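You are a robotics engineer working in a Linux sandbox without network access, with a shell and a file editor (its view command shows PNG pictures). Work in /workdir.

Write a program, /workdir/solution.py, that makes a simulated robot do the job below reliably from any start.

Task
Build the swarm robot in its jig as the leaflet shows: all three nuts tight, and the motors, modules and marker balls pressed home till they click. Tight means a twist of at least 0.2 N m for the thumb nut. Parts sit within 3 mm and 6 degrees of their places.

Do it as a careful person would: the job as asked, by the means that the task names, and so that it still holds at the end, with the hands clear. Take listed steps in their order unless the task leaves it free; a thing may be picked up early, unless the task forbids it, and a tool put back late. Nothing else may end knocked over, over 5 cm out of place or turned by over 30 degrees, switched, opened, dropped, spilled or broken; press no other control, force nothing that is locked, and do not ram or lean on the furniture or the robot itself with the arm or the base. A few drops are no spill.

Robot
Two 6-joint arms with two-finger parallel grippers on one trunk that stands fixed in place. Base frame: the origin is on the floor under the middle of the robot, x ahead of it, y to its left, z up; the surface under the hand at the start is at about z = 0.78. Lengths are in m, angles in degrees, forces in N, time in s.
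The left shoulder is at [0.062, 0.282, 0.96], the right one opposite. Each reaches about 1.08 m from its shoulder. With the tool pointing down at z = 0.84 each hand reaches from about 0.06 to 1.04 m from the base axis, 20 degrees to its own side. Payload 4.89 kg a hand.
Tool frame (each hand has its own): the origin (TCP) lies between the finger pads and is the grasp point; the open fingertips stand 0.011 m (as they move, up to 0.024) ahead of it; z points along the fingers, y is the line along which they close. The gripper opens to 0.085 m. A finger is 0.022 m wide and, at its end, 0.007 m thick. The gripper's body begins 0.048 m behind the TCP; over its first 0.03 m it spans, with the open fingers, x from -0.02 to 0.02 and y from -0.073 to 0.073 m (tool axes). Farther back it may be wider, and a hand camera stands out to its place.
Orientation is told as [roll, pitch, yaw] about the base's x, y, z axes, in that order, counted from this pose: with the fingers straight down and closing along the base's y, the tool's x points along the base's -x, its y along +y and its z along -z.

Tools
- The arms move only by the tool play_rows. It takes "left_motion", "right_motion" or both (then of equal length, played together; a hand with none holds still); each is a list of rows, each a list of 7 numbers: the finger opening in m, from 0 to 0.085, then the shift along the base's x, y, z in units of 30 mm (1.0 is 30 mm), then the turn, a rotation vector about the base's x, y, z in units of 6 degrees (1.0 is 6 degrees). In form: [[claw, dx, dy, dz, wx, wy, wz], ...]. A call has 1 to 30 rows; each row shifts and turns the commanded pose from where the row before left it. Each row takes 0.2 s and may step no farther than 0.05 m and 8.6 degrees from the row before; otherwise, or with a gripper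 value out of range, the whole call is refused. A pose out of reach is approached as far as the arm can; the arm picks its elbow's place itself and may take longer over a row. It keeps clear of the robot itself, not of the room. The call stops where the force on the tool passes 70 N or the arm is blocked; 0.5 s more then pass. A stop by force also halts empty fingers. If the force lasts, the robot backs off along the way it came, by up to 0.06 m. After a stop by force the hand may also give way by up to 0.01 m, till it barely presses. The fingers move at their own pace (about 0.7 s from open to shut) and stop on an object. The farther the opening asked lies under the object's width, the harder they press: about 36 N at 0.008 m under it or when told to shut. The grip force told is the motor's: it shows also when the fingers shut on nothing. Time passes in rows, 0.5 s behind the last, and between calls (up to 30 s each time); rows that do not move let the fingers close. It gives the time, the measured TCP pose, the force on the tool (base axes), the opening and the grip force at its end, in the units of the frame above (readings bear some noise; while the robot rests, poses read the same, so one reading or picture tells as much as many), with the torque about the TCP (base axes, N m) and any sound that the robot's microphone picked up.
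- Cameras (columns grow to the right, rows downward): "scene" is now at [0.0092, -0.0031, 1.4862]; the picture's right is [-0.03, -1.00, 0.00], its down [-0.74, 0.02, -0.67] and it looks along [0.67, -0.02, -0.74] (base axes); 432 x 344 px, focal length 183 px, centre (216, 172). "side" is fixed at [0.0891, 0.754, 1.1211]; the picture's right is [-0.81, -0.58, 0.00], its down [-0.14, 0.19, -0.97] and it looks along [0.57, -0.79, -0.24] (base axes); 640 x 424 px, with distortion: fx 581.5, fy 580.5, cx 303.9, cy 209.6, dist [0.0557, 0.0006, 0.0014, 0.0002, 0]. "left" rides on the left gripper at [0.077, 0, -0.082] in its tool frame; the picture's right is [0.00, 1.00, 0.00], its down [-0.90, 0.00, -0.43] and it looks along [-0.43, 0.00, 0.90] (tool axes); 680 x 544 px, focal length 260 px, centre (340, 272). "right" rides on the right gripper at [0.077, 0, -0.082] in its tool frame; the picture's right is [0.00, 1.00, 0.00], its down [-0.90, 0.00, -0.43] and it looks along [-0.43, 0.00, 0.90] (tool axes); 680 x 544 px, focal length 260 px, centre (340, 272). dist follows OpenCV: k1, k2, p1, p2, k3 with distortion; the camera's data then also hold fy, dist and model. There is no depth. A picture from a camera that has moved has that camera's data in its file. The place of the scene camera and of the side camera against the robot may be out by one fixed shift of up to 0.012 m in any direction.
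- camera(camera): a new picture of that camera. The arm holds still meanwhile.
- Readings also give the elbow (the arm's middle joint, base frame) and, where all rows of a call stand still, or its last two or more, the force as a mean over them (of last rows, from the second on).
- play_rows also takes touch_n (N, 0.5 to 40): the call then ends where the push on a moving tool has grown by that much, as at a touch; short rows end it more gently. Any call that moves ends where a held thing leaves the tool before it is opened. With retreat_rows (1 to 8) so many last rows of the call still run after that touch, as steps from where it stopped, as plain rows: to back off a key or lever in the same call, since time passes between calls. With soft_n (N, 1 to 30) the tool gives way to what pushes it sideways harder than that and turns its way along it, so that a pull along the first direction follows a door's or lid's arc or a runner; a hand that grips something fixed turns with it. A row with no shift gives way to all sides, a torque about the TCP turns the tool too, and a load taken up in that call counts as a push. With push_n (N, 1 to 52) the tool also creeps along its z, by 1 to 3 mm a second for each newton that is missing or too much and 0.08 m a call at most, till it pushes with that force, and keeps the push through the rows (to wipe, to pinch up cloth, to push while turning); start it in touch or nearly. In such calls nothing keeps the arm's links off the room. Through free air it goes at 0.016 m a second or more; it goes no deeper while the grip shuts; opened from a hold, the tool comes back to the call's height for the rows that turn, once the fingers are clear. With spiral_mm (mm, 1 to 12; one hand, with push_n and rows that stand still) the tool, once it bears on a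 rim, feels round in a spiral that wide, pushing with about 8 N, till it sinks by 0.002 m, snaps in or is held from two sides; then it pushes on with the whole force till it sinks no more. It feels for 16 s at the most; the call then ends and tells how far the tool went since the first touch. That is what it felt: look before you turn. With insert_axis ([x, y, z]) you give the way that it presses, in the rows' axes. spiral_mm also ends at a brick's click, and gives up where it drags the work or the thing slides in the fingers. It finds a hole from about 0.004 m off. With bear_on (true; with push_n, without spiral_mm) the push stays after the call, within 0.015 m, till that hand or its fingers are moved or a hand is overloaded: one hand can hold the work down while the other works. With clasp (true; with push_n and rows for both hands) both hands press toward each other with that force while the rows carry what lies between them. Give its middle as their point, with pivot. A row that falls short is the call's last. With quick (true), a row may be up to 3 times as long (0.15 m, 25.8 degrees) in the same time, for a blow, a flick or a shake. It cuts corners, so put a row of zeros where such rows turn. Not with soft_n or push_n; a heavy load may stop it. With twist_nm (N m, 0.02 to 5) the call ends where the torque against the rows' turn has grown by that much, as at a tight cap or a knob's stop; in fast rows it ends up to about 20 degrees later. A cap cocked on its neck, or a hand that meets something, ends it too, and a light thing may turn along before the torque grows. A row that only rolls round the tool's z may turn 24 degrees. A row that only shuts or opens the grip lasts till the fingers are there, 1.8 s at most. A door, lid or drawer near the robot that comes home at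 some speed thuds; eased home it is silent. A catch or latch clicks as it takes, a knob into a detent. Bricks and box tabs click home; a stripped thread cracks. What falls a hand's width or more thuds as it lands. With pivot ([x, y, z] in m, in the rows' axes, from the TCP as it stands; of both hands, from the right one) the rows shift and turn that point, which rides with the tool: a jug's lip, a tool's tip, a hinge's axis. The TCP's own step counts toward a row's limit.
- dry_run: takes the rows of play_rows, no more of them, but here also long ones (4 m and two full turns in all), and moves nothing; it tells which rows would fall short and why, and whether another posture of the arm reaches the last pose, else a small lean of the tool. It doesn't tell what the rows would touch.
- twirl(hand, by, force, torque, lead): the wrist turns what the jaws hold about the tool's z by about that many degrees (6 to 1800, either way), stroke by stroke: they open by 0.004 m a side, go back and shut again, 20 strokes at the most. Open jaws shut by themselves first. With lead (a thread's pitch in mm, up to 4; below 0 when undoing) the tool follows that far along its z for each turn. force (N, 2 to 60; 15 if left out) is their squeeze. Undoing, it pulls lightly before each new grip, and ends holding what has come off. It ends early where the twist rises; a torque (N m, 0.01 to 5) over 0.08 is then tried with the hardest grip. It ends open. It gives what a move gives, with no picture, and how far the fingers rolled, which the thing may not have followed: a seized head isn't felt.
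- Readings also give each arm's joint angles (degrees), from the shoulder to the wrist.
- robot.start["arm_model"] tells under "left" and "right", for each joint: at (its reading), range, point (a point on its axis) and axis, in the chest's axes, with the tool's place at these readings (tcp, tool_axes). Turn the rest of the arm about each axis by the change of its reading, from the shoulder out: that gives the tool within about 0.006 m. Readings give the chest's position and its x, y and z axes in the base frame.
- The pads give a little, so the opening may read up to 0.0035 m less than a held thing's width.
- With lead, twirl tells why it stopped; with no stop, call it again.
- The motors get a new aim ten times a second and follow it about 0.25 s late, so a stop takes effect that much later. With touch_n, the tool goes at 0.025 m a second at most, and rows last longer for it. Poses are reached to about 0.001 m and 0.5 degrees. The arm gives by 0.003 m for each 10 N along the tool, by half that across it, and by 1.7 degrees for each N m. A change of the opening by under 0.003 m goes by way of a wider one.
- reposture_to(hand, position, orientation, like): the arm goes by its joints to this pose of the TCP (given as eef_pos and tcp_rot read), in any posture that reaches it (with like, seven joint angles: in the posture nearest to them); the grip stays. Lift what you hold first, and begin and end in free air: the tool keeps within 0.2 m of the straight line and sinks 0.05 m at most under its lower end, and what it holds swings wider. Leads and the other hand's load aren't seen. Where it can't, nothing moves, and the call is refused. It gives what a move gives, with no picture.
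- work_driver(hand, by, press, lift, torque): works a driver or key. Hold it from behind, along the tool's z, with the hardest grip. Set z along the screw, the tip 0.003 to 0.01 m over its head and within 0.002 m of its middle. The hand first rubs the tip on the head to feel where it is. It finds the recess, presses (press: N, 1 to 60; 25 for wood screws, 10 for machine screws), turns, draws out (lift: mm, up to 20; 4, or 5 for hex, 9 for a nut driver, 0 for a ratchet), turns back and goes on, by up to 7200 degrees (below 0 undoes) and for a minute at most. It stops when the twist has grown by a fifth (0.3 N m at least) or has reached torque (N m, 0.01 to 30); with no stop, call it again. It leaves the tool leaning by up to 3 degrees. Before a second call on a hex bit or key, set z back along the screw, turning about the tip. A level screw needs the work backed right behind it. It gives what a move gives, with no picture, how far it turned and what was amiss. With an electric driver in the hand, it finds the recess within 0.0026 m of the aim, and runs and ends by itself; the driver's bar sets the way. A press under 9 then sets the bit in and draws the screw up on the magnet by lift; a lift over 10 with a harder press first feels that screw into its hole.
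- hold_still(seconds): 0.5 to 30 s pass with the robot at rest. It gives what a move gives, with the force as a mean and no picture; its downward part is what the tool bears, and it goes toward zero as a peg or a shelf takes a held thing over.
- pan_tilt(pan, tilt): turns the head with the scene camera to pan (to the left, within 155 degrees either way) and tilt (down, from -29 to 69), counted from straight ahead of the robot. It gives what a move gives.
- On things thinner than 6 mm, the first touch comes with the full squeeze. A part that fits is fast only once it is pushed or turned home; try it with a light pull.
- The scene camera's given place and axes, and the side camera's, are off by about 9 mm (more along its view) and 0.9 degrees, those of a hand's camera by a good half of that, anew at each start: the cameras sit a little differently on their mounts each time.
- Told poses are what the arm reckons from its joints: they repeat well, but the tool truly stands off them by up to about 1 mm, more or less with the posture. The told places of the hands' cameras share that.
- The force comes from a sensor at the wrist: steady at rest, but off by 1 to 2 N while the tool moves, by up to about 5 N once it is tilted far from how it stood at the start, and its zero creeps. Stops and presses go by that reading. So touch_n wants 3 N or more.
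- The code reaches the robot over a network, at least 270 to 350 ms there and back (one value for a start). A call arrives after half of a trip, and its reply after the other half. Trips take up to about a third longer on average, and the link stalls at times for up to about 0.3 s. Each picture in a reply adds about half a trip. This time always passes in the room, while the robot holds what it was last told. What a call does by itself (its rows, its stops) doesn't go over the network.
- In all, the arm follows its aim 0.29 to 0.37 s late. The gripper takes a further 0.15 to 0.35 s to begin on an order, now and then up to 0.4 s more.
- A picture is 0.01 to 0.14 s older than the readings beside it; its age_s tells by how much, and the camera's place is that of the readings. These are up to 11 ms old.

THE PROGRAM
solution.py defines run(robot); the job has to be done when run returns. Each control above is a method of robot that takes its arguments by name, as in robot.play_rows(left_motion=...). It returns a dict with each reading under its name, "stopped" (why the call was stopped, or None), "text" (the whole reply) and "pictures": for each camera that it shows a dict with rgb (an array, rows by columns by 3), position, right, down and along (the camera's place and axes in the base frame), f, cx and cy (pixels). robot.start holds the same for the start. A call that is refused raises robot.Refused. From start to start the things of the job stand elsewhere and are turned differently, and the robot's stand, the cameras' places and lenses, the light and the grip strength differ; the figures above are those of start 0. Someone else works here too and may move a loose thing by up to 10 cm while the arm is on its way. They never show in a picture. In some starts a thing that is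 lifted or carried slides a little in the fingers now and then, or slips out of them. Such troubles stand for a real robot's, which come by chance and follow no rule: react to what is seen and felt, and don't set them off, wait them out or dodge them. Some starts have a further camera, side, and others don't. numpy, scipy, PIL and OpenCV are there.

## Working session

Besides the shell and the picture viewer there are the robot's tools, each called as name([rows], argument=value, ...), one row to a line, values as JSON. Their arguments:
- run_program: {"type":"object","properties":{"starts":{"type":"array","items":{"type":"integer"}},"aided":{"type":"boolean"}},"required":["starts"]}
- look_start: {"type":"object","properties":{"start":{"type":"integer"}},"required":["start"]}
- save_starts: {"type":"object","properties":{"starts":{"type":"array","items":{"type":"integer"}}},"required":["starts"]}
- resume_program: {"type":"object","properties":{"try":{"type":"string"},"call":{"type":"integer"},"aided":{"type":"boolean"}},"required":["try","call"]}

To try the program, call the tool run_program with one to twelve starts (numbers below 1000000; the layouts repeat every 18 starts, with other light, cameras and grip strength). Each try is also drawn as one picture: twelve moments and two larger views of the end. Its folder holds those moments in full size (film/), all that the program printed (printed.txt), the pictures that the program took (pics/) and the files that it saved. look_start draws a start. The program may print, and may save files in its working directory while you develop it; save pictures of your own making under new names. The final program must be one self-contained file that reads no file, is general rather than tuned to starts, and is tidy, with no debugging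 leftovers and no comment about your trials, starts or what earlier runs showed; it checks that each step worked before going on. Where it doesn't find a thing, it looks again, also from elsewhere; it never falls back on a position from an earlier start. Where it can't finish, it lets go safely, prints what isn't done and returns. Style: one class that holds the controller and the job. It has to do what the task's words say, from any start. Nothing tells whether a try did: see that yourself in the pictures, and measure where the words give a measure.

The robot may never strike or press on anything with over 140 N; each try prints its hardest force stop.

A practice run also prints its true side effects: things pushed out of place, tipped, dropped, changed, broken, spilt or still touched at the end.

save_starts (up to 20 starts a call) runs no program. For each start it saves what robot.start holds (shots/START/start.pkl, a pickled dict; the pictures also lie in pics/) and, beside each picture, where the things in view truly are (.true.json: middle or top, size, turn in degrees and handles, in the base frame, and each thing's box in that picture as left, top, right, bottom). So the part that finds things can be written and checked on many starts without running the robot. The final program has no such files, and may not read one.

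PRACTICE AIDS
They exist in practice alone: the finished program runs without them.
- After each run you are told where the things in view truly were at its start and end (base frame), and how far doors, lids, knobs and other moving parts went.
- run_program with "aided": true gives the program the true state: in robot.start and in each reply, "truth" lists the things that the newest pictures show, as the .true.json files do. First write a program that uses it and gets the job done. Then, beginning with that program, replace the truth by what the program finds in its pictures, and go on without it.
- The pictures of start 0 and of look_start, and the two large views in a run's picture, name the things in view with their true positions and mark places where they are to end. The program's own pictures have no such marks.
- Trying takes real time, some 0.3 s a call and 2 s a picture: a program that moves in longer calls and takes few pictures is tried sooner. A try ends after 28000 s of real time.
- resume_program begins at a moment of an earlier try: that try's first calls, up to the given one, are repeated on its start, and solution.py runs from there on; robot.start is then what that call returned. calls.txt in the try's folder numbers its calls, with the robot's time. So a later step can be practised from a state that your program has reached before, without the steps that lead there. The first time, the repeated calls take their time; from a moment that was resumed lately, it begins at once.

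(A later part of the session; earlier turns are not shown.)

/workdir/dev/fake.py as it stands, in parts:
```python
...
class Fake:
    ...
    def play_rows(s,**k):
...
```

resume_program(try="037_start1037", call=643)

```text
start 1037: the program ran to its end; ended at 1921 s after 0 calls; force stops 0; side effects: none; picture: runs/046_start1037/film.png
truly, at the start (base frame, m): battery pack middle [0.582, 0.263, 0.8], turned 118.0 degrees; spacer middle [0.63, 0.1, 0.807], turned 26.0 degrees; spacer middle [0.416, 0.074, 0.807], turned 155.0 degrees; spacer middle [0.387, 0.395, 0.787], turned -135.0 degrees; circuit board middle [0.53, -0.205, 0.82], turned -90.0 degrees; gear motor middle [0.462, 0.397, 0.796], turned -178.0 degrees; gear motor middle [0.566, -0.478, 0.796], turned 0.0 degrees; thumb nut middle [0.649, -0.025, 0.796], turned 92.0 degrees; thumb nut middle [0.388, 0.266, 0.789], turned -170.0 degrees; thumb nut middle [0.493, 0.181, 0.796], turned 6.0 degrees; radio module middle [0.41, 0.222, 0.803], turned -100.0 degrees; sensor module middle [0.407, -0.283, 0.803], turned 167.0 degrees; marker ball middle [0.645, -0.149, 0.802], turned 83.0 degrees; marker ball middle [0.385, -0.237, 0.793], turned 77.0 degrees; marker ball middle [0.387, -0.099, 0.793], turned -3.0 degrees; robot chassis middle [0.53, -0.02, 0.823], turned -90.0 degrees
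truly, at the end (base frame, m): battery pack middle [0.562, -0.021, 0.817], turned -90.0 degrees; spacer middle [0.592, 0.029, 0.823], turned 61.0 degrees; spacer middle [0.592, -0.071, 0.823], turned 152.0 degrees; spacer middle [0.468, -0.02, 0.823], turned -106.0 degrees; circuit board middle [0.53, -0.02, 0.862], turned -90.0 degrees; gear motor middle [0.508, 0.026, 0.816], turned -90.0 degrees; gear motor middle [0.508, -0.068, 0.816], turned -90.0 degrees; thumb nut middle [0.592, 0.029, 0.85], turned 79.0 degrees; thumb nut middle [0.468, -0.021, 0.85], turned 99.0 degrees; thumb nut middle [0.592, -0.071, 0.85], turned -69.0 degrees; radio module middle [0.53, 0.022, 0.859], turned -90.0 degrees; sensor module middle [0.53, -0.062, 0.859], turned -90.0 degrees; marker ball middle [0.598, -0.02, 0.883], turned 118.0 degrees; marker ball middle [0.468, -0.072, 0.889], turned 95.0 degrees; marker ball middle [0.468, 0.032, 0.877], turned -8.0 degrees; robot chassis middle [0.53, -0.021, 0.823], turned -90.0 degrees
1921.3 [0.4683, -0.0723, 0.8906] [-1.2, -0.4, -2.4] 0.0228 None
```

resume_program(try="037_start1037", call=644)

```text
start 1037: the program ran to its end; ended at 1923 s after 0 calls; force stops 0; side effects: none; picture: runs/047_start1037/film.png
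truly, at the start (base frame, m): battery pack middle [0.582, 0.263, 0.8], turned 118.0 degrees; spacer middle [0.63, 0.1, 0.807], turned 26.0 degrees; spacer middle [0.416, 0.074, 0.807], turned 155.0 degrees; spacer middle [0.387, 0.395, 0.787], turned -135.0 degrees; circuit board middle [0.53, -0.205, 0.82], turned -90.0 degrees; gear motor middle [0.462, 0.397, 0.796], turned -178.0 degrees; gear motor middle [0.566, -0.478, 0.796], turned 0.0 degrees; thumb nut middle [0.649, -0.025, 0.796], turned 92.0 degrees; thumb nut middle [0.388, 0.266, 0.789], turned -170.0 degrees; thumb nut middle [0.493, 0.181, 0.796], turned 6.0 degrees; radio module middle [0.41, 0.222, 0.803], turned -100.0 degrees; sensor module middle [0.407, -0.283, 0.803], turned 167.0 degrees; marker ball middle [0.645, -0.149, 0.802], turned 83.0 degrees; marker ball middle [0.385, -0.237, 0.793], turned 77.0 degrees; marker ball middle [0.387, -0.099, 0.793], turned -3.0 degrees; robot chassis middle [0.53, -0.02, 0.823], turned -90.0 degrees
truly, at the end (base frame, m): battery pack middle [0.562, -0.021, 0.817], turned -90.0 degrees; spacer middle [0.592, 0.029, 0.823], turned 61.0 degrees; spacer middle [0.592, -0.071, 0.823], turned 152.0 degrees; spacer middle [0.468, -0.02, 0.823], turned -106.0 degrees; circuit board middle [0.53, -0.02, 0.862], turned -90.0 degrees; gear motor middle [0.508, 0.026, 0.816], turned -90.0 degrees; gear motor middle [0.508, -0.068, 0.816], turned -90.0 degrees; thumb nut middle [0.592, 0.029, 0.85], turned 79.0 degrees; thumb nut middle [0.468, -0.021, 0.85], turned 99.0 degrees; thumb nut middle [0.592, -0.071, 0.85], turned -69.0 degrees; radio module middle [0.53, 0.022, 0.859], turned -90.0 degrees; sensor module middle [0.53, -0.062, 0.859], turned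 -90.0 degrees; marker ball middle [0.598, -0.02, 0.883], turned 118.0 degrees; marker ball middle [0.468, -0.072, 0.889], turned 95.0 degrees; marker ball middle [0.468, 0.032, 0.877], turned -8.0 degrees; robot chassis middle [0.53, -0.021, 0.823], turned -90.0 degrees
1922.8 [0.4681, -0.0724, 0.9179] [-1.0, 0.3, -1.8] 0.0228 None
```

```bash
cd /workdir && cat > solution.py <<'E'
def run(robot):
    h = "right"
    def go(tag, rows, **k):
        r = robot.play_rows(right_motion=rows, **k) if rows else robot.start
        print(tag, r["t"], [round(x*1000,1) for x in r[h+"_eef_pos"]], "F", r[h+"_force"], "w", r[h+"_grip_width"], r.get("heard"), (r["stopped"] or "")[28:60])
        return r
    go("start", None)
    if robot.start["right_eef_pos"][2] > 0.92:
        return
    r = go("open", [[0.035,0,0,0,0,0,0]]*3)
    go("down", [[0.035,0,0,(0.909-r[h+"_eef_pos"][2])/0.15,0,0,0]]*5+[[0.035,0,0,0,0,0,0]])
    go("grip", [[0.01,0,0,0,0,0,0]]*3)
    go("pull", [[0.01,0,0,1/30,0,0,0]]*5+[[0.01,0,0,0,0,0,0]]*3)
E
grep -n "1928.0" runs/041_start1037/calls.txt
```

```text
645:645 1928.0 s play_rows
```

resume_program(try="037_start1037", call=644)

```text
start 1037: the program ran to its end; ended at 1932 s after 4 calls; force stops 0; side effects: bot ball is still touched; picture: runs/048_start1037/film.png
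truly, at the start (base frame, m): battery pack middle [0.582, 0.263, 0.8], turned 118.0 degrees; spacer middle [0.63, 0.1, 0.807], turned 26.0 degrees; spacer middle [0.416, 0.074, 0.807], turned 155.0 degrees; spacer middle [0.387, 0.395, 0.787], turned -135.0 degrees; circuit board middle [0.53, -0.205, 0.82], turned -90.0 degrees; gear motor middle [0.462, 0.397, 0.796], turned -178.0 degrees; gear motor middle [0.566, -0.478, 0.796], turned 0.0 degrees; thumb nut middle [0.649, -0.025, 0.796], turned 92.0 degrees; thumb nut middle [0.388, 0.266, 0.789], turned -170.0 degrees; thumb nut middle [0.493, 0.181, 0.796], turned 6.0 degrees; radio module middle [0.41, 0.222, 0.803], turned -100.0 degrees; sensor module middle [0.407, -0.283, 0.803], turned 167.0 degrees; marker ball middle [0.645, -0.149, 0.802], turned 83.0 degrees; marker ball middle [0.385, -0.237, 0.793], turned 77.0 degrees; marker ball middle [0.387, -0.099, 0.793], turned -3.0 degrees; robot chassis middle [0.53, -0.02, 0.823], turned -90.0 degrees
truly, at the end (base frame, m): battery pack middle [0.562, -0.021, 0.817], turned -90.0 degrees; spacer middle [0.592, 0.029, 0.823], turned 61.0 degrees; spacer middle [0.592, -0.071, 0.823], turned 152.0 degrees; spacer middle [0.468, -0.021, 0.823], turned -106.0 degrees; circuit board middle [0.53, -0.02, 0.862], turned -90.0 degrees; gear motor middle [0.508, 0.026, 0.816], turned -90.0 degrees; gear motor middle [0.508, -0.068, 0.816], turned -90.0 degrees; thumb nut middle [0.592, 0.029, 0.85], turned 79.0 degrees; thumb nut middle [0.468, -0.021, 0.85], turned 99.0 degrees; thumb nut middle [0.592, -0.071, 0.85], turned -69.0 degrees; radio module middle [0.53, 0.022, 0.859], turned -90.0 degrees; sensor module middle [0.53, -0.062, 0.859],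 turned -90.0 degrees; marker ball middle [0.598, -0.02, 0.883], turned 118.0 degrees; marker ball middle [0.467, -0.072, 0.893], turned 95.0 degrees; marker ball middle [0.468, 0.032, 0.877], turned -8.0 degrees; robot chassis middle [0.53, -0.021, 0.823], turned -90.0 degrees
start 1922.8 [468.1, -72.4, 917.9] F [-1.0, 0.3, -1.8] w 0.0228 None 
open 1924.8 [468.2, -72.4, 917.8] F [-1.1, 0.7, -1.8] w 0.035 None 
down 1927.1 [469.3, -72.4, 909.1] F [-1.1, -0.1, -1.4] w 0.035 None 
grip 1929.1 [469.3, -72.4, 909.1] F [-0.9, -0.1, -1.7] w 0.0186 None 
pull 1931.8 [468.6, -72.1, 913.9] F [-0.1, 0.1, -2.2] w 0.0186 None
```

```bash
cd /workdir && cat > solution.py <<'E'
def run(robot):
    r = robot.start
    print(r.get("t"), r.get("right_eef_pos"), r.get("heard"), [l for l in r["text"].splitlines() if "heard" in l or "snap" in l])
E
```

```text
(no output)
```

resume_program(try="037_start1037", call=645)

```text
start 1037: the program ran to its end; ended at 1925 s after 0 calls; force stops 0; side effects: none; picture: runs/049_start1037/film.png
truly, at the start (base frame, m): battery pack middle [0.582, 0.263, 0.8], turned 118.0 degrees; spacer middle [0.63, 0.1, 0.807], turned 26.0 degrees; spacer middle [0.416, 0.074, 0.807], turned 155.0 degrees; spacer middle [0.387, 0.395, 0.787], turned -135.0 degrees; circuit board middle [0.53, -0.205, 0.82], turned -90.0 degrees; gear motor middle [0.462, 0.397, 0.796], turned -178.0 degrees; gear motor middle [0.566, -0.478, 0.796], turned 0.0 degrees; thumb nut middle [0.649, -0.025, 0.796], turned 92.0 degrees; thumb nut middle [0.388, 0.266, 0.789], turned -170.0 degrees; thumb nut middle [0.493, 0.181, 0.796], turned 6.0 degrees; radio module middle [0.41, 0.222, 0.803], turned -100.0 degrees; sensor module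 middle [0.407, -0.283, 0.803], turned 167.0 degrees; marker ball middle [0.645, -0.149, 0.802], turned 83.0 degrees; marker ball middle [0.385, -0.237, 0.793], turned 77.0 degrees; marker ball middle [0.387, -0.099, 0.793], turned -3.0 degrees; robot chassis middle [0.53, -0.02, 0.823], turned -90.0 degrees
truly, at the end (base frame, m): battery pack middle [0.562, -0.02, 0.817], turned -90.0 degrees; spacer middle [0.592, 0.03, 0.823], turned 61.0 degrees; spacer middle [0.592, -0.071, 0.823], turned 152.0 degrees; spacer middle [0.468, -0.02, 0.823], turned -106.0 degrees; circuit board middle [0.53, -0.02, 0.862], turned -90.0 degrees; gear motor middle [0.508, 0.026, 0.817], turned -91.0 degrees; gear motor middle [0.508, -0.067, 0.816], turned -90.0 degrees; thumb nut middle [0.592, 0.029, 0.85], turned 79.0 degrees; thumb nut middle [0.468, -0.02, 0.85], turned 99.0 degrees; thumb nut middle [0.592, -0.071, 0.85], turned -69.0 degrees; radio module middle [0.53, 0.022, 0.859], turned -90.0 degrees; sensor module middle [0.53, -0.062, 0.859], turned -90.0 degrees; marker ball middle [0.598, -0.02, 0.883], turned 118.0 degrees; marker ball middle [0.468, -0.072, 0.889], turned 96.0 degrees; marker ball middle [0.468, 0.032, 0.877], turned -8.0 degrees; robot chassis middle [0.53, -0.021, 0.823], turned -90.0 degrees
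1924.8 [0.4631, 0.0285, 0.9737] snap, pop ['heard: snap, pop']
```

```bash
cd /workdir && cp dev/good/sol_037.py solution.py && ls dev/src && cat dev/final.sh && cat dev/ed.py && cat dev/src/80_handling.py
```

```text
00_head.py
10_geometry.py
20_kit.py
30_arm.py
40_pictures.py
50_fitting.py
60_motion.py
70_finding.py
80_handling.py
#!/bin/bash
cd /workdir; cat dev/src/*.py > dev/sol.py; grep -v '#DEV' dev/sol.py | python3 -c "
import sys,re
s=sys.stdin.read(); s=re.sub(r'\n{4,}','\n\n\n',s); s=re.sub(r'\n+(# -{20,})',r'\n\n\n\1',s); sys.stdout.write(s)" > solution.py; python3 -m py_compile solution.py; rm -rf __pycache__; python3 dev/names.py solution.py; wc -l solution.py
import re
def sub(f,a,b,n=1):
    f='/workdir/dev/src/'+f if not f.startswith('/') else f; s=open(f).read(); assert a in s,('NOT FOUND',a[:70]); assert n==0 or s.count(a)==n,('MANY',a[:70]); open(f,'w').write(s.replace(a,b))
def redef(f,text):
    """replace a whole function or method by name"""
    f='/workdir/dev/src/'+f; s=open(f).read(); text=text.strip('\n')+'\n'; ind,name=re.match(r'( *)def (\w+)',text).groups()
    m=re.search(r'^%sdef %s\(.*?\n(?=\n*(?:\Z|^ {0,%d}\S))'%(ind,name,len(ind)),s,re.S|re.M); assert m,name
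    open(f,'w').write(s[:m.start()]+text+s[m.end():])

    # ------------------------------------------------------------ choosing a grip

    def awkwardness(self, hand, pose, width, spread):
        """The cost of having the fingers here, open by `spread` more than the width; infinite if they can't be."""
        fingers, body = gripper_points(width + spread)
        fingers = place(pose, np.r_[fingers, gripper_points(width)[0]])
        if self.headroom(fingers, 1) < 1.5:
            return np.inf
        body = place(pose, body)
        if self.headroom(body, 4) < 3 or not (self.reaches(hand, pose) and self.reaches(hand, shift(z=55) @ pose, 5)):
            return np.inf
        stance = posture(self.arm[hand], pose)
        return (25 * (self.headroom(fingers, 3) < 1.5) + 4 * (self.headroom(fingers, 8) < 1.5)
                + 80 * (self.headroom(body, 8) < 4) + 6 * (self.headroom(body, 14) < 12)
                + (stance.roll / 80) ** 2 + 200 / stance.slack)

    def grips(self, part, kind):
        """The ways to hold a part by the holds of a kind so that it can be brought upright.

        A square grip takes it to its seat, a slanting one stands it up, and one from the side only
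        lays it down where a slanting one can follow.
        """
        poses = [part.pose @ turn(x=flip) for flip in kind.flips]
        for pose in [pose for pose in poses if tilt(pose) < min(map(tilt, poses)) + 20]:
            if kind.spins is ALL_ROUND:
                pose = moved_to(turn(z=heading(pose[:3, 2])) @ turn(y=tilt(pose)), pose[:3, 3])
            for (yaw, width), slant in itertools.product(kind.widths.items(), range(-135, 136, 15)):
                pinch = turn(z=yaw) @ turn(y=slant) @ shift(z=kind.standoff + fingertip(width)) @ FINGERS_DOWN
                side = np.sign(slant) * (abs(slant) > 60)
                rest = turn(y=-90 * side) @ turn(z=-yaw) @ kind.rests[0]
                leans = np.array([180 - tilt(pose @ pinch), 180 - tilt(rest @ pinch)])
                askew = abs((pose @ pinch)[2, 1])
                if leans.max() > 62 or askew > 0.48:
                    continue
                cost = (40 * (slant != 0) + 100 * abs(side) + leans @ leans / 300 + max(width - 35, 0)
                        + 30 * askew + 500 * (askew > 0.35) + 100 * (kind is not part.kind))
                sequel = (shift(*kind.holds[0]) @ turn(z=yaw) @ turn(y=60 * side) @ shift(z=fingertip(width) + 3)
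                          @ FINGERS_DOWN @ turn(z=90 + 90 * side))
                holds = [hold for hold in kind.holds if abs(np.subtract(hold, kind.holds[0]) @ pinch[:3, 1]) < 0.5]
                for (rank, hold), (toll, aside, depth) in itertools.product(enumerate(holds), PAD_PLACES):
                    square = kind is part.kind and slant == rank == 0 and (aside == 0 or kind.fastening != "thread")
                    yield Record(pose=pose, tool=shift(*hold) @ pinch @ shift(aside, 0, depth), width=width, rest=rest,
                                 square=square, sequel=sequel if side else None, cost=cost + toll + 25 * (rank > 0))

    def freeing_grips(self, part):
        """Grips across any two opposite points of a part, that only take it as it lies out of a tight place."""
        points = place(part.pose, part.kind.cover)
        for yaw in ALL_ROUND:
            across = points @ turn(z=yaw)[:3, 1]
            ends = np.array([points[side > side.max() - 1].mean(0) for side in (-across, across)])
            width, skew = round(np.ptp(across)), angle(ends[1] - ends[0], turn(z=yaw)[:3, 1])
            if skew > 28 or width > WIDE_OPEN - 10:
                continue
            for lean, (toll, aside, depth) in itertools.product(range(-45, 46, 15), PAD_PLACES):
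                tool = (shift(*ends.mean(0)) @ turn(z=yaw) @ turn(y=lean) @ FINGERS_DOWN
                        @ shift(aside, 0, depth - fingertip(width)))
                yield Record(pose=part.pose, tool=inv(part.pose) @ tool, width=width, rest=moved_to(part.pose, 0),
                             square=False, sequel=None, cost=300 + toll + 2 * skew + lean ** 2 / 300)

    def seat(self, step):
        return (self.board if step.base == "board" else self.chassis).pose @ step.pose

    def best_spin(self, hand, grip, step):
        """The cost of taking a part so held to its seat, and the spin that it is best given there."""
        return min((self.awkwardness(hand, self.seat(step) @ turn(z=spin) @ grip.tool, grip.width, 9), spin)
                   for spin in step.kind.spins)

    def free_spots(self, part, step):
        """Level places on the mat from which a hand can take the part on to its seat, with their costs."""
        spots = plane_grid(self.jig @ shift(z=MAT_TOP), 108, 372, 12).reshape(-1, 3)
        radius = round(norm(part.kind.cover[:, :2], axis=1).max())
        crowding = sum(self.ground(spots, radius + room) > self.ground(spots, -radius - room) for room in (4, 14, 30))
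        costs = 10 * crowding + norm(spots - part.pose[:3, 3], axis=1) / 40 + norm(spots - self.jig[:3, 3], axis=1) / 40
        over = shift(z=85) @ FINGERS_DOWN
        able = [hand for hand in HANDS if self.reaches(hand, shift(*self.seat(step)[:3, 3]) @ over)]
        chosen = []
        for index in np.argsort(costs):
            spot = spots[index]
            if (crowding[index] < 3 and len(chosen) < 14 and all(norm(spot - there) > 45 for _, there in chosen)
                    and any(self.reaches(hand, shift(*spot) @ over, 25) for hand in able)):
                chosen.append((costs[index], spot))
        return chosen

    def best_spot(self, hand, part, grip, spots):
        """The cost of putting a part so held down at one of the spots, and its pose there."""
        best = np.inf, None
        for (cost, spot), rest in itertools.product(spots, spun(grip.rest, 30)):
            pose = shift(*spot - UP * place(rest, part.kind.cover)[:, 2].min()) @ rest
            if cost < best[0]:
                cost += self.awkwardness(hand, pose @ grip.tool, grip.width, 16)
            if cost < best[0] and grip.sequel is not None:
                cost += self.awkwardness(hand, pose @ grip.sequel, grip.width, 16)
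            best = min(best, (cost, pose), key=FIRST)
        return best

    def plan(self, part, step, tried):
        """Chooses hand and grip, and whether the part goes to its seat or is first put down elsewhere.

        Grips like those already tried are avoided, and each detour makes the next one dearer.
        """
        self.map_terrain(without=part)
        spots = functools.cache(lambda: self.free_spots(part, step))
        grips = list(self.freeing_grips(part))
        if not part.rolled:
            grips += self.grips(part, part.kind)
        if part.kind.flips is QUARTERS:
            grips += self.grips(part, by_its_wheel(part.kind, 90 * part.rolled))
        delay = 30 + 30 * sum(plan.detour for plan in tried)
        choices = [(grip.cost + delay * detour, grip, detour) for grip in grips
                   for detour in (False, True) if detour or grip.square]
        best = Record(cost=np.inf)
        for (cost, grip, detour), hand in itertools.product(sorted(choices, key=FIRST), HANDS):
            if cost >= best.cost:
                break
            tool = grip.pose @ grip.tool
            taking, spread = min((self.awkwardness(hand, tool, grip.width, gap) + toll, gap)
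                                 for toll, gap in ((0, min(16, WIDE_OPEN - grip.width)), (8, 8), (60, 4)))
            cost += taking + sum(15 for plan in tried if plan.hand == hand and distance(plan.tool, tool) < 30
                                 and norm(step_between(plan.tool, tool)[1]) < 25)
            if cost < best.cost:
                giving, goal = self.best_spot(hand, part, grip, spots()) if detour else self.best_spin(hand, grip, step)
                if cost + giving < best.cost:
                    best = Record(cost=cost + giving, hand=hand, grip=grip, tool=tool, spread=spread,
                                  detour=detour, goal=goal)
        if best.cost == np.inf:
            raise RuntimeError("no hand can get at it")
        return best

    # ------------------------------------------------------------ handling a part

    def pick_up(self, part, plan, tried):
        """Grips the part as planned, after a last look to see that it is still there.

        That look counts for nothing where the camera is dazzled, or where it has wrongly missed the part before.
        """
        hand, grip, solids = plan.hand, plan.grip, part.kind.solids
        opening = grip.width + plan.spread
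        self.map_terrain()
        self.park(other(hand))
        self.travel(hand, shift(z=26) @ plan.tool, opening)
        view = self.look(hand)
        pose = fitted(solids, grip.pose, [view], (2, 1.2, 0.8, 0.6), (2, 2, 0.1, FIXED, FIXED, 2))
        score = likeness(solids, pose, [view])
        self.note("last look", score, step_between(grip.pose, pose)[0], part=changed(part, pose=pose))  #DEV
        if score < 0.7 * DOUBTFUL or distance(pose, grip.pose) > 4 or hand not in self.eyes:
            pose = grip.pose
            if hand in self.eyes and all(distance(earlier.grip.pose, pose) > 2 for earlier in tried):
                raise RuntimeError("it is no longer where it was")
        goal = pose @ grip.tool
        self.nudge(hand, shift(z=22) @ goal)
        self.lower(hand, self.tool[hand][2, 3] - goal[2, 3], 3.5)
        if self.tool[hand][2, 3] > goal[2, 3] + 2:
            raise RuntimeError("a finger met something on the way down")
        self.stay(hand, 3, opening=grip.width - 9)
        self.note("gripped", self.width[hand], step_between(goal, self.tool[hand])[0])  #DEV
        if not -4 < self.width[hand] - grip.width < 2.5:
            self.stay(hand, 3, opening=opening)
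            raise RuntimeError("the fingers did not close on it")
        in_hand = inv(self.tool[hand]) @ pose
        in_hand[1, 3] = inv(grip.tool)[1, 3]
        self.load[hand] = Record(part=part, in_hand=in_hand, grip=grip)
        self.map_terrain(without=part)
        self.move(hand, [shift(z=12) @ self.aim[hand]], 4.0)

    def let_go(self, hand, spread=9):
        """Opens the fingers a little and lifts them straight off."""
        self.load[hand] = None
        self.stay(hand, 3, opening=self.width[hand] + spread + 1)
        self.lift(hand, 24)
        self.map_terrain()

    def set_down(self, hand, pose):
        load = self.load[hand]
        self.travel(hand, shift(z=9) @ pose @ inv(load.in_hand))
        self.lower(hand, 14, 1.0)
        self.note("set down", step_between(pose, load.part.pose)[0])  #DEV
        self.let_go(hand, 15)

    def line_up(self, hand, step, spin):
        """Holds the part just over its seat, as that is seen from there."""
        def over_seat(gap):
            return shift(z=step.kind.entry + gap) @ self.seat(step) @ turn(z=spin) @ inv(self.load[hand].in_hand)

        self.travel(hand, over_seat(11))
        view = self.look(hand)
        self.note("in hand", 0, part=self.load[hand].part)  #DEV
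        if hand in self.eyes and step.kind.solids is not BOARD:
            self.follow_assembly([view])
        self.nudge(hand, over_seat(5))
        self.note("lined up", np.r_[step_between(over_seat(5), self.tool[hand])])  #DEV

    def insert(self, hand, step, spin):
        """Lowers the held part into its seat, feels for the way in if it sticks, and fastens it."""
        part, kind = self.load[hand].part, step.kind
        clicks, thread = kind.fastening == "click", THREAD_LENGTH * (kind.fastening == "thread")
        entered = max(SEATED, 0.4 * (kind.entry - thread))

        def height():
            self.note("height", part.pose[2, 3] - self.seat(step)[2, 3], self.heard)  #DEV
            return part.pose[2, 3] - self.seat(step)[2, 3] - thread

        self.heard = ""
        try:
            self.line_up(hand, step, spin)
            self.lower(hand, height() + 3, 2.0)
            if "snap" not in self.heard:
                self.stay(hand, 5, push_n=26 if clicks else 5)
            if (clicks or height() > entered) and "snap" not in self.heard:
                self.stay(hand, 5, push_n=30 if clicks else 10, spiral_mm=4)
                height()  #DEV
        finally:
            part.fast = clicks and "snap" in self.heard
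        part.rolled = clicks and not part.fast and kind.flips is QUARTERS and height() < entered
        if part.rolled or height() > entered and not part.fast:
            self.lift(hand, kind.entry + 12)
            raise RuntimeError("it does not click this side up" if part.rolled else "it does not go in")
        if thread:
            self.tighten(hand, part)
        self.let_go(hand)

    def tighten(self, hand, nut):
        """Twirls a nut down its stud until a fresh grip meets the torque asked for without turning it on."""
        self.load[hand] = None
        for degrees, torque in TWIRLS:
            reply = self.robot.twirl(hand=hand, by=degrees, force=20, torque=torque, lead=THREAD_PITCH)
            stopped = self.take_in(reply)
            self.aim[hand], self.opening[hand] = self.tool[hand], self.width[hand]
            nut.fast = "rose to the torque" in stopped and abs(float(reply["fingers rolled"])) < 45
            if nut.fast:
                break
            if stopped and "rose to the torque" not in stopped and "turns too hard" not in stopped:
                raise RuntimeError(f"twirling was stopped ({stopped})")

    def finish_in_place(self, part, step):
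        """Fastens a part that sits in its seat but has not clicked or is not tight. Tells which hand did it."""
        kind, nut = step.kind, step.kind.fastening == "thread"
        top = kind.holds[0][2] - 6 if nut else kind.solids[0].points[:, 2].max()
        grip = Record(tool=shift(z=top + fingertip(0)) @ FINGERS_DOWN, width=25 * nut)
        self.map_terrain(without=part)
        (cost, spin), hand = min((self.best_spin(hand, grip, step), hand) for hand in HANDS)
        if cost == np.inf:
            raise RuntimeError("no hand can get at it")
        tool = moved_to(self.seat(step), part.pose[:3, 3]) @ turn(z=spin) @ grip.tool
        self.map_terrain()
        self.park(other(hand))
        self.travel(hand, shift(z=15) @ tool, 38 * nut)
        self.nudge(hand, shift(z=12) @ tool)
        self.heard = ""
        self.lower(hand, 12 if nut else 15, 2.0)
        if nut:
            self.tighten(hand, part)
        else:
            self.stay(hand, 6, push_n=38)
            part.fast = part.fast or "snap" in self.heard
            part.rolled = not part.fast and kind.flips is QUARTERS
        self.note("finished", part.fast)  #DEV
        self.let_go(hand)
        return hand

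    # ------------------------------------------------------------ the job

    def inspect(self, part, step, views):
        """How high the part stands in its seat, or None if the views don't show it there."""
        kind, seat = part.kind, self.seat(step)
        found = []
        for height in (0, min(kind.entry, 6)):
            guess = shift(z=height) @ seat
            pose = fitted(self.screened(kind.solids, guess, part), guess, views, (2, 1.4, 1, 0.6), (3, 3, 4, 1, 1, 3))
            found.append((likeness(self.screened(kind.solids, pose, part), pose, views), pose))
        score, pose = max(found, key=FIRST)
        offset = pose[:3, 3] - seat[:3, 3]
        self.note("inspect", [entry[0] for entry in found], offset, tilt(pose), part=changed(part, pose=pose))  #DEV
        if score < DOUBTFUL or not part.fast and (norm(offset[:2]) > 2.8 or tilt(pose) > 4):
            return None
        part.pose = pose
        return offset[2]

    def check_seat(self, part, step, hand, roll):
        """Inspects a seat from close by, a second time from other sides if need be. Tells the views as well."""
        for further in (0, 90):
            views = self.close_views(self.seat(step)[:3, 3], step.kind, roll + further, hand)
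            self.follow_assembly(views)
            height = self.inspect(part, step, views)
            if height is not None:
                break
        return height, views

    def view_assembly(self, roll=0):
        """Views that show what has been put together; other sides and the other camera are tried if need be."""
        for further, hand in ((0, None), (70, "left"), (-70, "right")):
            try:
                views = self.close_views(place(self.chassis.pose, (0, 0, 50)), self.board.kind, roll + further, hand)
                self.follow_assembly(views)
                return views
            except self.setbacks as setback:
                print(f"Looking again: {setback}.")
        raise RuntimeError("the jig was not found")

    def steps_in_doubt(self):
        """The steps that have been done and whose parts lie open to view, and yet are not seen in their seats."""
        views, steps = self.view_assembly(), []
        for part in self.parts:
            if part.home and part.pose[2, 3] > self.top_deck().pose[2, 3]:
                height = self.inspect(part, part.home, views)
                if height is None or height > SEATED:
                    steps.append(part.home)
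                    part.home = None
        return steps

    def part_for(self, step):
        """The loose part of the right kind that lies nearest to the step's seat."""
        if not any(part.kind is step.kind for part in self.loose_parts()):
            self.recover(step.kind)
        choice = [part for part in self.loose_parts() if part.kind is step.kind]
        if not choice:
            raise RuntimeError(f"no {step.kind.name} was found")
        return min(choice, key=lambda part: distance(part.pose, self.seat(step)))

    def carry_out(self, step):
        """Does one step of the leaflet, and tries again until the cameras show the part home."""
        part, hand, tried, shaken = self.part_for(step), None, [], False
        rolls, roll = itertools.cycle((30, -30, 60, -60, 0)), 0
        self.note("STEP", step.kind.name, step=step)  #DEV
        for _ in range(ATTEMPTS):
            part = self.part_for(step) if part.pose is None else part
            try:
                if shaken:
                    self.view_assembly(roll)
                    shaken = False
                if norm((part.pose - self.seat(step))[:2, 3]) > 25:
                    views = self.close_views(part.pose[:3, 3], step.kind, roll)
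                else:
                    height, views = self.check_seat(part, step, hand, roll)
                    in_seat = height is not None and not part.rolled
                    if in_seat and step.kind.fastening and (height > SEATED or not part.fast):
                        hand = self.finish_in_place(part, step)
                        continue
                    if in_seat and height <= SEATED:
                        part.home = step
                        return
                if not (self.locate(part, views) and self.check_neighbours(part, views)):
                    roll = next(rolls)
                    continue
                plan = self.plan(part, step, tried)
                self.note("plan", plan=plan)  #DEV
                hand = plan.hand
                tried.append(plan)
                self.pick_up(part, plan, tried[:-1])
                part.fast = part.rolled = False
                if plan.detour:
                    self.set_down(hand, plan.goal)
                else:
                    self.insert(hand, step, plan.goal)
            except self.setbacks as setback:
                print(f"Trying the {step.kind.name} again: {setback}.")
                self.note("SETBACK", setback)  #DEV
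                shaken, roll = True, next(rolls)
                self.empty_hands(step)
        raise RuntimeError(f"the {step.kind.name} could not be fitted")

    def empty_hands(self, step):
        """Puts whatever a hand still holds down on the mat or, failing that, on what is under it."""
        for hand, load in self.load.items():
            if load:
                grip = changed(load.grip, tool=inv(load.in_hand))
                _, pose = self.best_spot(hand, load.part, grip, self.free_spots(load.part, step))
                with contextlib.suppress(*self.setbacks):
                    self.set_down(hand, load.grip.pose if pose is None else pose)
            if self.load[hand]:
                with contextlib.suppress(*self.setbacks):
                    self.lower(hand, self.tool[hand][2, 3] - self.table, 3.0)
                    self.let_go(hand)

    def build(self):
        """Does the leaflet's steps in order, checks each deck, takes the hands clear, and prints what isn't done."""
        try:
            self.find_kit()
            self.take_stock()
            for deck in (LOWER_DECK, UPPER_DECK):
                for step in deck:
                    self.carry_out(step)
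                for step in self.steps_in_doubt():
                    self.carry_out(step)
        except self.setbacks as trouble:
            undone = [step.kind.name for step in STEPS if all(part.home is not step for part in self.parts)]
            print(f"Stopping: {trouble}. Not done: {', '.join(undone) or 'the final check'}.")
        else:
            print("The swarm robot is built.")
        self.map_terrain()
        for hand in HANDS:
            with contextlib.suppress(*self.setbacks):
                self.park(hand)


def run(robot):
    SwarmRobotBuilder(robot).build()
```

```bash
cd /workdir && cat dev/src/00_head.py dev/src/60_motion.py
```

```text
"""Builds the swarm robot in its jig, step by step as the leaflet shows.

Lengths are in mm and angles in degrees, and poses are 4 x 4 matrices; metres
appear only where the robot is spoken to. Everything is found with the hand
cameras, by fitting solid models of the kit's parts to their pictures.
"""
import contextlib
import functools
import itertools
import operator
from types import SimpleNamespace as Record

import cv2
import numpy as np
from numpy.linalg import inv, norm
from scipy.optimize import least_squares
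from scipy.spatial import ConvexHull
from scipy.spatial.distance import cdist
from scipy.spatial.transform import Rotation

cv2.setNumThreads(1)



# ---------------------------------------------------------------- controller and job

BRISK, CARRYING, GENTLE = 40.0, 22.0, 8.0
MAP_CORNER, MAP_SIZE = np.array([150, -850]), (1100, 1700)
WORKSPACE = (260, 560)
SEATED = 2.3
ATTEMPTS = 20

# How far, and to what torque in N m, a nut is twirled time after time. A weak grip slips short of the first torques.
TWIRLS = [(1800, 0.35)] * 3 + [(360, torque) for torque in (0.35, 0.33, 0.3, 0.27, 0.25, 0.24)]


class SwarmRobotBuilder:
    """Finds the kit, and puts its parts together in the leaflet's order.

    A setback raises RuntimeError; the part is then looked for again and its step begun anew.
    """

    def __init__(self, robot):
        self.robot, self.setbacks = robot, (RuntimeError, robot.Refused)
        chest = np.array(robot.start["chest position"])
        self.arm = {hand: arm_from(robot.start["arm_model"][hand], chest) for hand in HANDS}
        self.tool, self.width, self.heard = {}, {}, ""
        self.bias = {hand: np.zeros(3) for hand in HANDS}
        self.take_in(robot.start)
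        self.aim = dict(self.tool)
        self.opening = dict.fromkeys(HANDS, WIDE_OPEN)
        self.load = dict.fromkeys(HANDS)
        self.camera = {}
        for hand in HANDS:
            view = view_from(robot.start["pictures"][hand])
            self.camera[hand] = Record(lens=moved_to(inv(self.tool[hand]) @ view.pose, LENS), mount=np.eye(4),
                                       gain=white_balance(view.rgb), burnt=burnt_share(view.rgb), offsets=[])
        self.eyes = [hand for hand in HANDS if self.camera[hand].burnt < self.camera[other(hand)].burnt + 0.15]
        self.table = 780.0
        self.jig = self.leaflet = None
        self.parts = [Record(kind=step.kind, pose=None, home=None, fast=False, rolled=False) for step in STEPS]
        self.board = next(part for part in self.parts if part.kind.solids is BOARD)
        self.chassis = Record(kind=Record(name="chassis", solids=CHASSIS), pose=None, home=True)
        self.parts.insert(0, self.chassis)
        self.terrain, self.clutter = {}, 0.0
        self.map_terrain()

    def note(self, *words, **things):  #DEV
        pass  #DEV
  #DEV
    # ------------------------------------------------------------ talking to the robot

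    def take_in(self, reply):
        """Notes the readings of a reply, and tells why its call ended early ("" if it didn't)."""
        for hand in HANDS:
            pose = shift(*np.array(reply[f"{hand}_eef_pos"]) * 1000 + self.bias[hand])
            pose[:3, :3] = Rotation.from_euler("xyz", reply[f"{hand}_tcp_rot"], degrees=True).as_matrix()
            self.tool[hand] = pose @ FINGERS_DOWN
            self.width[hand] = reply[f"{hand}_grip_width"] * 1000
        self.heard += str(reply.get("heard") or "")
        return reply["stopped"] or ("out of reach" if "out of reach" in reply["text"] else "")

    def follow(self, hand, poses, step=BRISK, opening=None, **options):
        """Moves the tool through the poses, by at most `step` a row. Tells why it stopped early, if it did."""
        if opening is not None:
            self.opening[hand] = float(np.clip(opening, 0, WIDE_OPEN))
        rows = []
        for pose in poses:
            move, spin = step_between(self.aim[hand], pose)
            count = int(np.ceil(max(norm(move) / step, norm(spin) / (ROW_TURN + 0.5), 1) - 1e-6))
            rows += [[self.opening[hand] / 1000, *map(float, move / count / 30), *map(float, spin / count / 6)]] * count
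            self.aim[hand] = pose
        for first in range(0, len(rows), 30):
            stopped = self.take_in(self.robot.play_rows(**{f"{hand}_motion": rows[first:first + 30]}, **options))
            if stopped or "push_n" in options:
                self.aim[hand] = self.tool[hand]
            load = self.load[hand]
            if load:
                load.part.pose = self.tool[hand] @ load.in_hand
                if "left the tool" in stopped or self.width[hand] < self.opening[hand] + 2:
                    self.load[hand] = None
                    load.part.pose[2, 3] = self.ground(load.part.pose[:3, 3], -3) + 10
                    raise RuntimeError("it slipped out of the fingers")
            if stopped:
                return stopped
        return ""

    def move(self, hand, poses, step=BRISK, opening=None, **options):
        """Follows poses through what should be free air. The arm may cut a corner, as long as it arrives."""
        stopped = self.follow(hand, poses, step, opening, **options)
        if stopped and (stopped != "out of reach" or distance(self.tool[hand], poses[-1]) > 3):
            raise RuntimeError(f"the {hand} arm was stopped ({stopped})")

    def stay(self, hand, rows, **options):
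        return self.follow(hand, [self.aim[hand]] * rows, **options)

    def nudge(self, hand, goal):
        """Makes up the small difference between where the tool is and the goal."""
        self.move(hand, [self.aim[hand] @ inv(self.tool[hand]) @ goal] * 2, GENTLE)

    def lift(self, hand, height):
        """Raises the tool. After a push the arm's aim lies deeper than the tool, so this may take more than one go."""
        goal = shift(z=height) @ self.tool[hand]
        for _ in range(4):
            self.aim[hand] = self.tool[hand]
            self.move(hand, [goal, goal], GENTLE)
            if distance(self.tool[hand], goal) < 2:
                break

    def lower(self, hand, depth, step):
        """Lowers the tool until it touches, by `depth` at most."""
        return self.follow(hand, [shift(z=-depth) @ self.aim[hand]], step, touch_n=4)

    def look(self, hand):
        """A view from a hand's camera, in the frame of the tool's readings and with the gripper masked out."""
        camera, view = self.camera[hand], view_from(self.robot.camera(camera=hand)["pictures"][hand])
        camera.offsets.append(place(self.tool[hand], LENS) - self.bias[hand] - view.pose[:3, 3])
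        told = shift(*np.median(camera.offsets, axis=0) + self.bias[hand]) @ view.pose
        self.tool[hand] = told @ inv(camera.lens)
        if distance(self.tool[hand], self.aim[hand]) > 3:
            self.note("AIM OFF", step_between(self.aim[hand], self.tool[hand])[0])  #DEV
            self.aim[hand] = self.tool[hand]
        view.pose, view.gain = told @ camera.mount, camera.gain
        mask_gripper(view, self.tool[hand], self.width[hand])
        self.note("picture", view=view, hand=hand)  #DEV
        return view

    # ------------------------------------------------------------ keeping clear

    def known_parts(self):
        return [part for part in self.parts if part.pose is not None]

    def loose_parts(self):
        return [part for part in self.known_parts() if not part.home]

    def map_terrain(self, without=None):
        """Maps the height of all known things but one, and notes how high a loose part may stand anywhere."""
        things = [(MAT + FIXTURES, self.jig), (LEAFLET, self.leaflet)]
        things += [(part.kind.solids, part.pose) for part in self.parts if part is not without]
        blocks = [place(pose, block.points) for solids, pose in things if pose is not None for block in solids]
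        heights = np.zeros(MAP_SIZE, np.int16)
        for points in sorted(blocks, key=lambda points: points[:, 2].max()):
            paint(heights, (points[:, :2] - MAP_CORNER)[:, ::-1], round(10 * (points[:, 2].max() - self.table)))
        self.terrain = {0: heights}
        self.clutter = MAT_TOP + max((max(np.ptp(part.kind.cover[:, 2]), part.kind.radius * (part.pose is None))
                                      for part in self.parts if not part.home), default=45)

    def ground(self, points, margin=0):
        """The height of the highest thing within the margin of each point sideways; below 0, of the lowest."""
        if margin not in self.terrain:
            shape = cv2.MORPH_ELLIPSE if abs(margin) < 10 else cv2.MORPH_RECT
            brush = cv2.getStructuringElement(shape, (2 * abs(margin) + 1,) * 2)
            self.terrain[margin] = (cv2.dilate if margin > 0 else cv2.erode)(self.terrain[0], brush)
        cells = np.clip((points[..., :2] - MAP_CORNER).round().astype(int), 0, np.array(MAP_SIZE) - 1)
        return self.table + self.terrain[margin][cells[..., 0], cells[..., 1]] / 10

    def headroom(self, points, margin):
        """By how much the points clear everything that is within the margin of them sideways."""
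        return (points[:, 2] - self.ground(points, margin)).min()

    def in_sight(self, point, eye):
        """Whether nothing that is known stands between a point and the eye."""
        return self.headroom(point + np.arange(35, 130, 4)[:, None] * unit(eye - point), -5) > 0

    def reaches(self, hand, pose, slack=12.0):
        """Whether the arm gets to the pose with its wrist clear of things, and not far beyond the table's ends."""
        stance = posture(self.arm[hand], pose)
        sideways = 0 if self.jig is None else place(inv(self.jig), [*stance.joints, pose[:3, 3]])[:, 1]
        return (in_reach(self.arm[hand], stance, slack) and np.abs(sideways).max() < WORKSPACE[1] + 130
                and self.headroom(stance.joints, 50) > 60)

    def raised_clear(self, hand, pose, openings):
        """The pose, raised as far as the hand and its load need to pass over things."""
        points = [cover[::thinning] for opening in openings
                  for cover, thinning in zip(gripper_points(round(opening)), (5, 1))]
        if self.load[hand]:
            points.append(place(self.load[hand].in_hand, self.load[hand].part.kind.cover))
        points = place(pose, np.concatenate(points))
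        over_known, over_stray = self.headroom(points, 14), points[:, 2].min() - self.table - self.clutter
        return shift(z=max(0, 14 - over_known, 4 - over_stray)) @ pose

    def travel(self, hand, goal, opening=None):
        """Takes the tool over whatever stands between, no higher than that needs, and gently down to the goal."""
        step = CARRYING if self.load[hand] else BRISK
        openings = {self.width[hand], self.width[hand] if opening is None else opening}
        path = [self.raised_clear(hand, pose, openings)
                for pose in path_between(self.arm[hand], self.aim[hand], goal, step / 4.6, ROW_TURN / 4)]
        heights = np.array([pose[2, 3] for pose in path])
        heights = np.minimum(np.maximum.accumulate(heights), np.maximum.accumulate(heights[::-1])[::-1])
        level = np.linspace(self.aim[hand][2, 3], goal[2, 3], len(path))
        needed = np.where(heights > level + 0.01, heights, 0.0)
        route = [moved_to(path[i], (*path[i][:2, 3], max(heights[i], needed[max(i - 4, 0):i + 5].max())))
                 for i in (*range(0, len(path) - 1, 4), len(path) - 1)]
        if distance(route[0], self.aim[hand]) > 1:
            self.move(hand, route[:1], CARRYING)
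        self.move(hand, route[1:] + route[-1:], step, opening)
        if distance(route[-1], goal) > 0.3:
            self.move(hand, [goal, goal], 5.0, touch_n=7)

    def park(self, hand):
        """Draws a hand back to its own side, out of the other one's way."""
        goal = shift(400, self.arm[hand].base[1], self.table + 270) @ FINGERS_DOWN
        if distance(self.tool[hand], goal) > 20:
            self.travel(hand, goal, WIDE_OPEN)

    def viewpoint(self, hand, target, height, slope, lean, roll):
        """The tool's pose for a view from so high over the target, which it shows at this slope (right, down).

        The hand leans away from its shoulder. Where it wouldn't reach, it leans more for a far target and less for a
        near one, and then draws toward the middle of its range.
        """
        arm = self.arm[hand]
        upright = posture(arm, moved_to(FINGERS_DOWN, target))
        inward = unit((arm.base * (1, 0.5, 1) + (400, 0, 0) - target) * (1, 1, 0))
        for strain in range(60):
            leaning = np.clip(lean + 4 * strain * np.sign(0.6 * arm.span - upright.slack), -20, 45)
            attitude = turn(z=upright.bearing) @ turn(y=-leaning) @ turn(z=roll) @ FINGERS_DOWN
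            camera = attitude @ self.camera[hand].lens
            ray = camera[:3, :3] @ (*slope, 1)
            position = target - ray * height / max(-ray[2], 0.5) - camera[:3, 3] + 10 * max(strain - 8, 0) * inward
            pose = self.raised_clear(hand, moved_to(attitude, position), [WIDE_OPEN])
            if self.reaches(hand, pose, 20):
                return pose
        return None

    def look_from(self, hand, viewpoint):
        if viewpoint is None:
            raise RuntimeError("no viewpoint is within reach")
        self.park(other(hand))
        self.travel(hand, viewpoint, WIDE_OPEN)
        return self.look(hand)

    def look_at(self, hand, target, height, slope, lean=10.0, roll=0.0):
        return self.look_from(hand, self.viewpoint(hand, target, height, slope, lean, roll))
```

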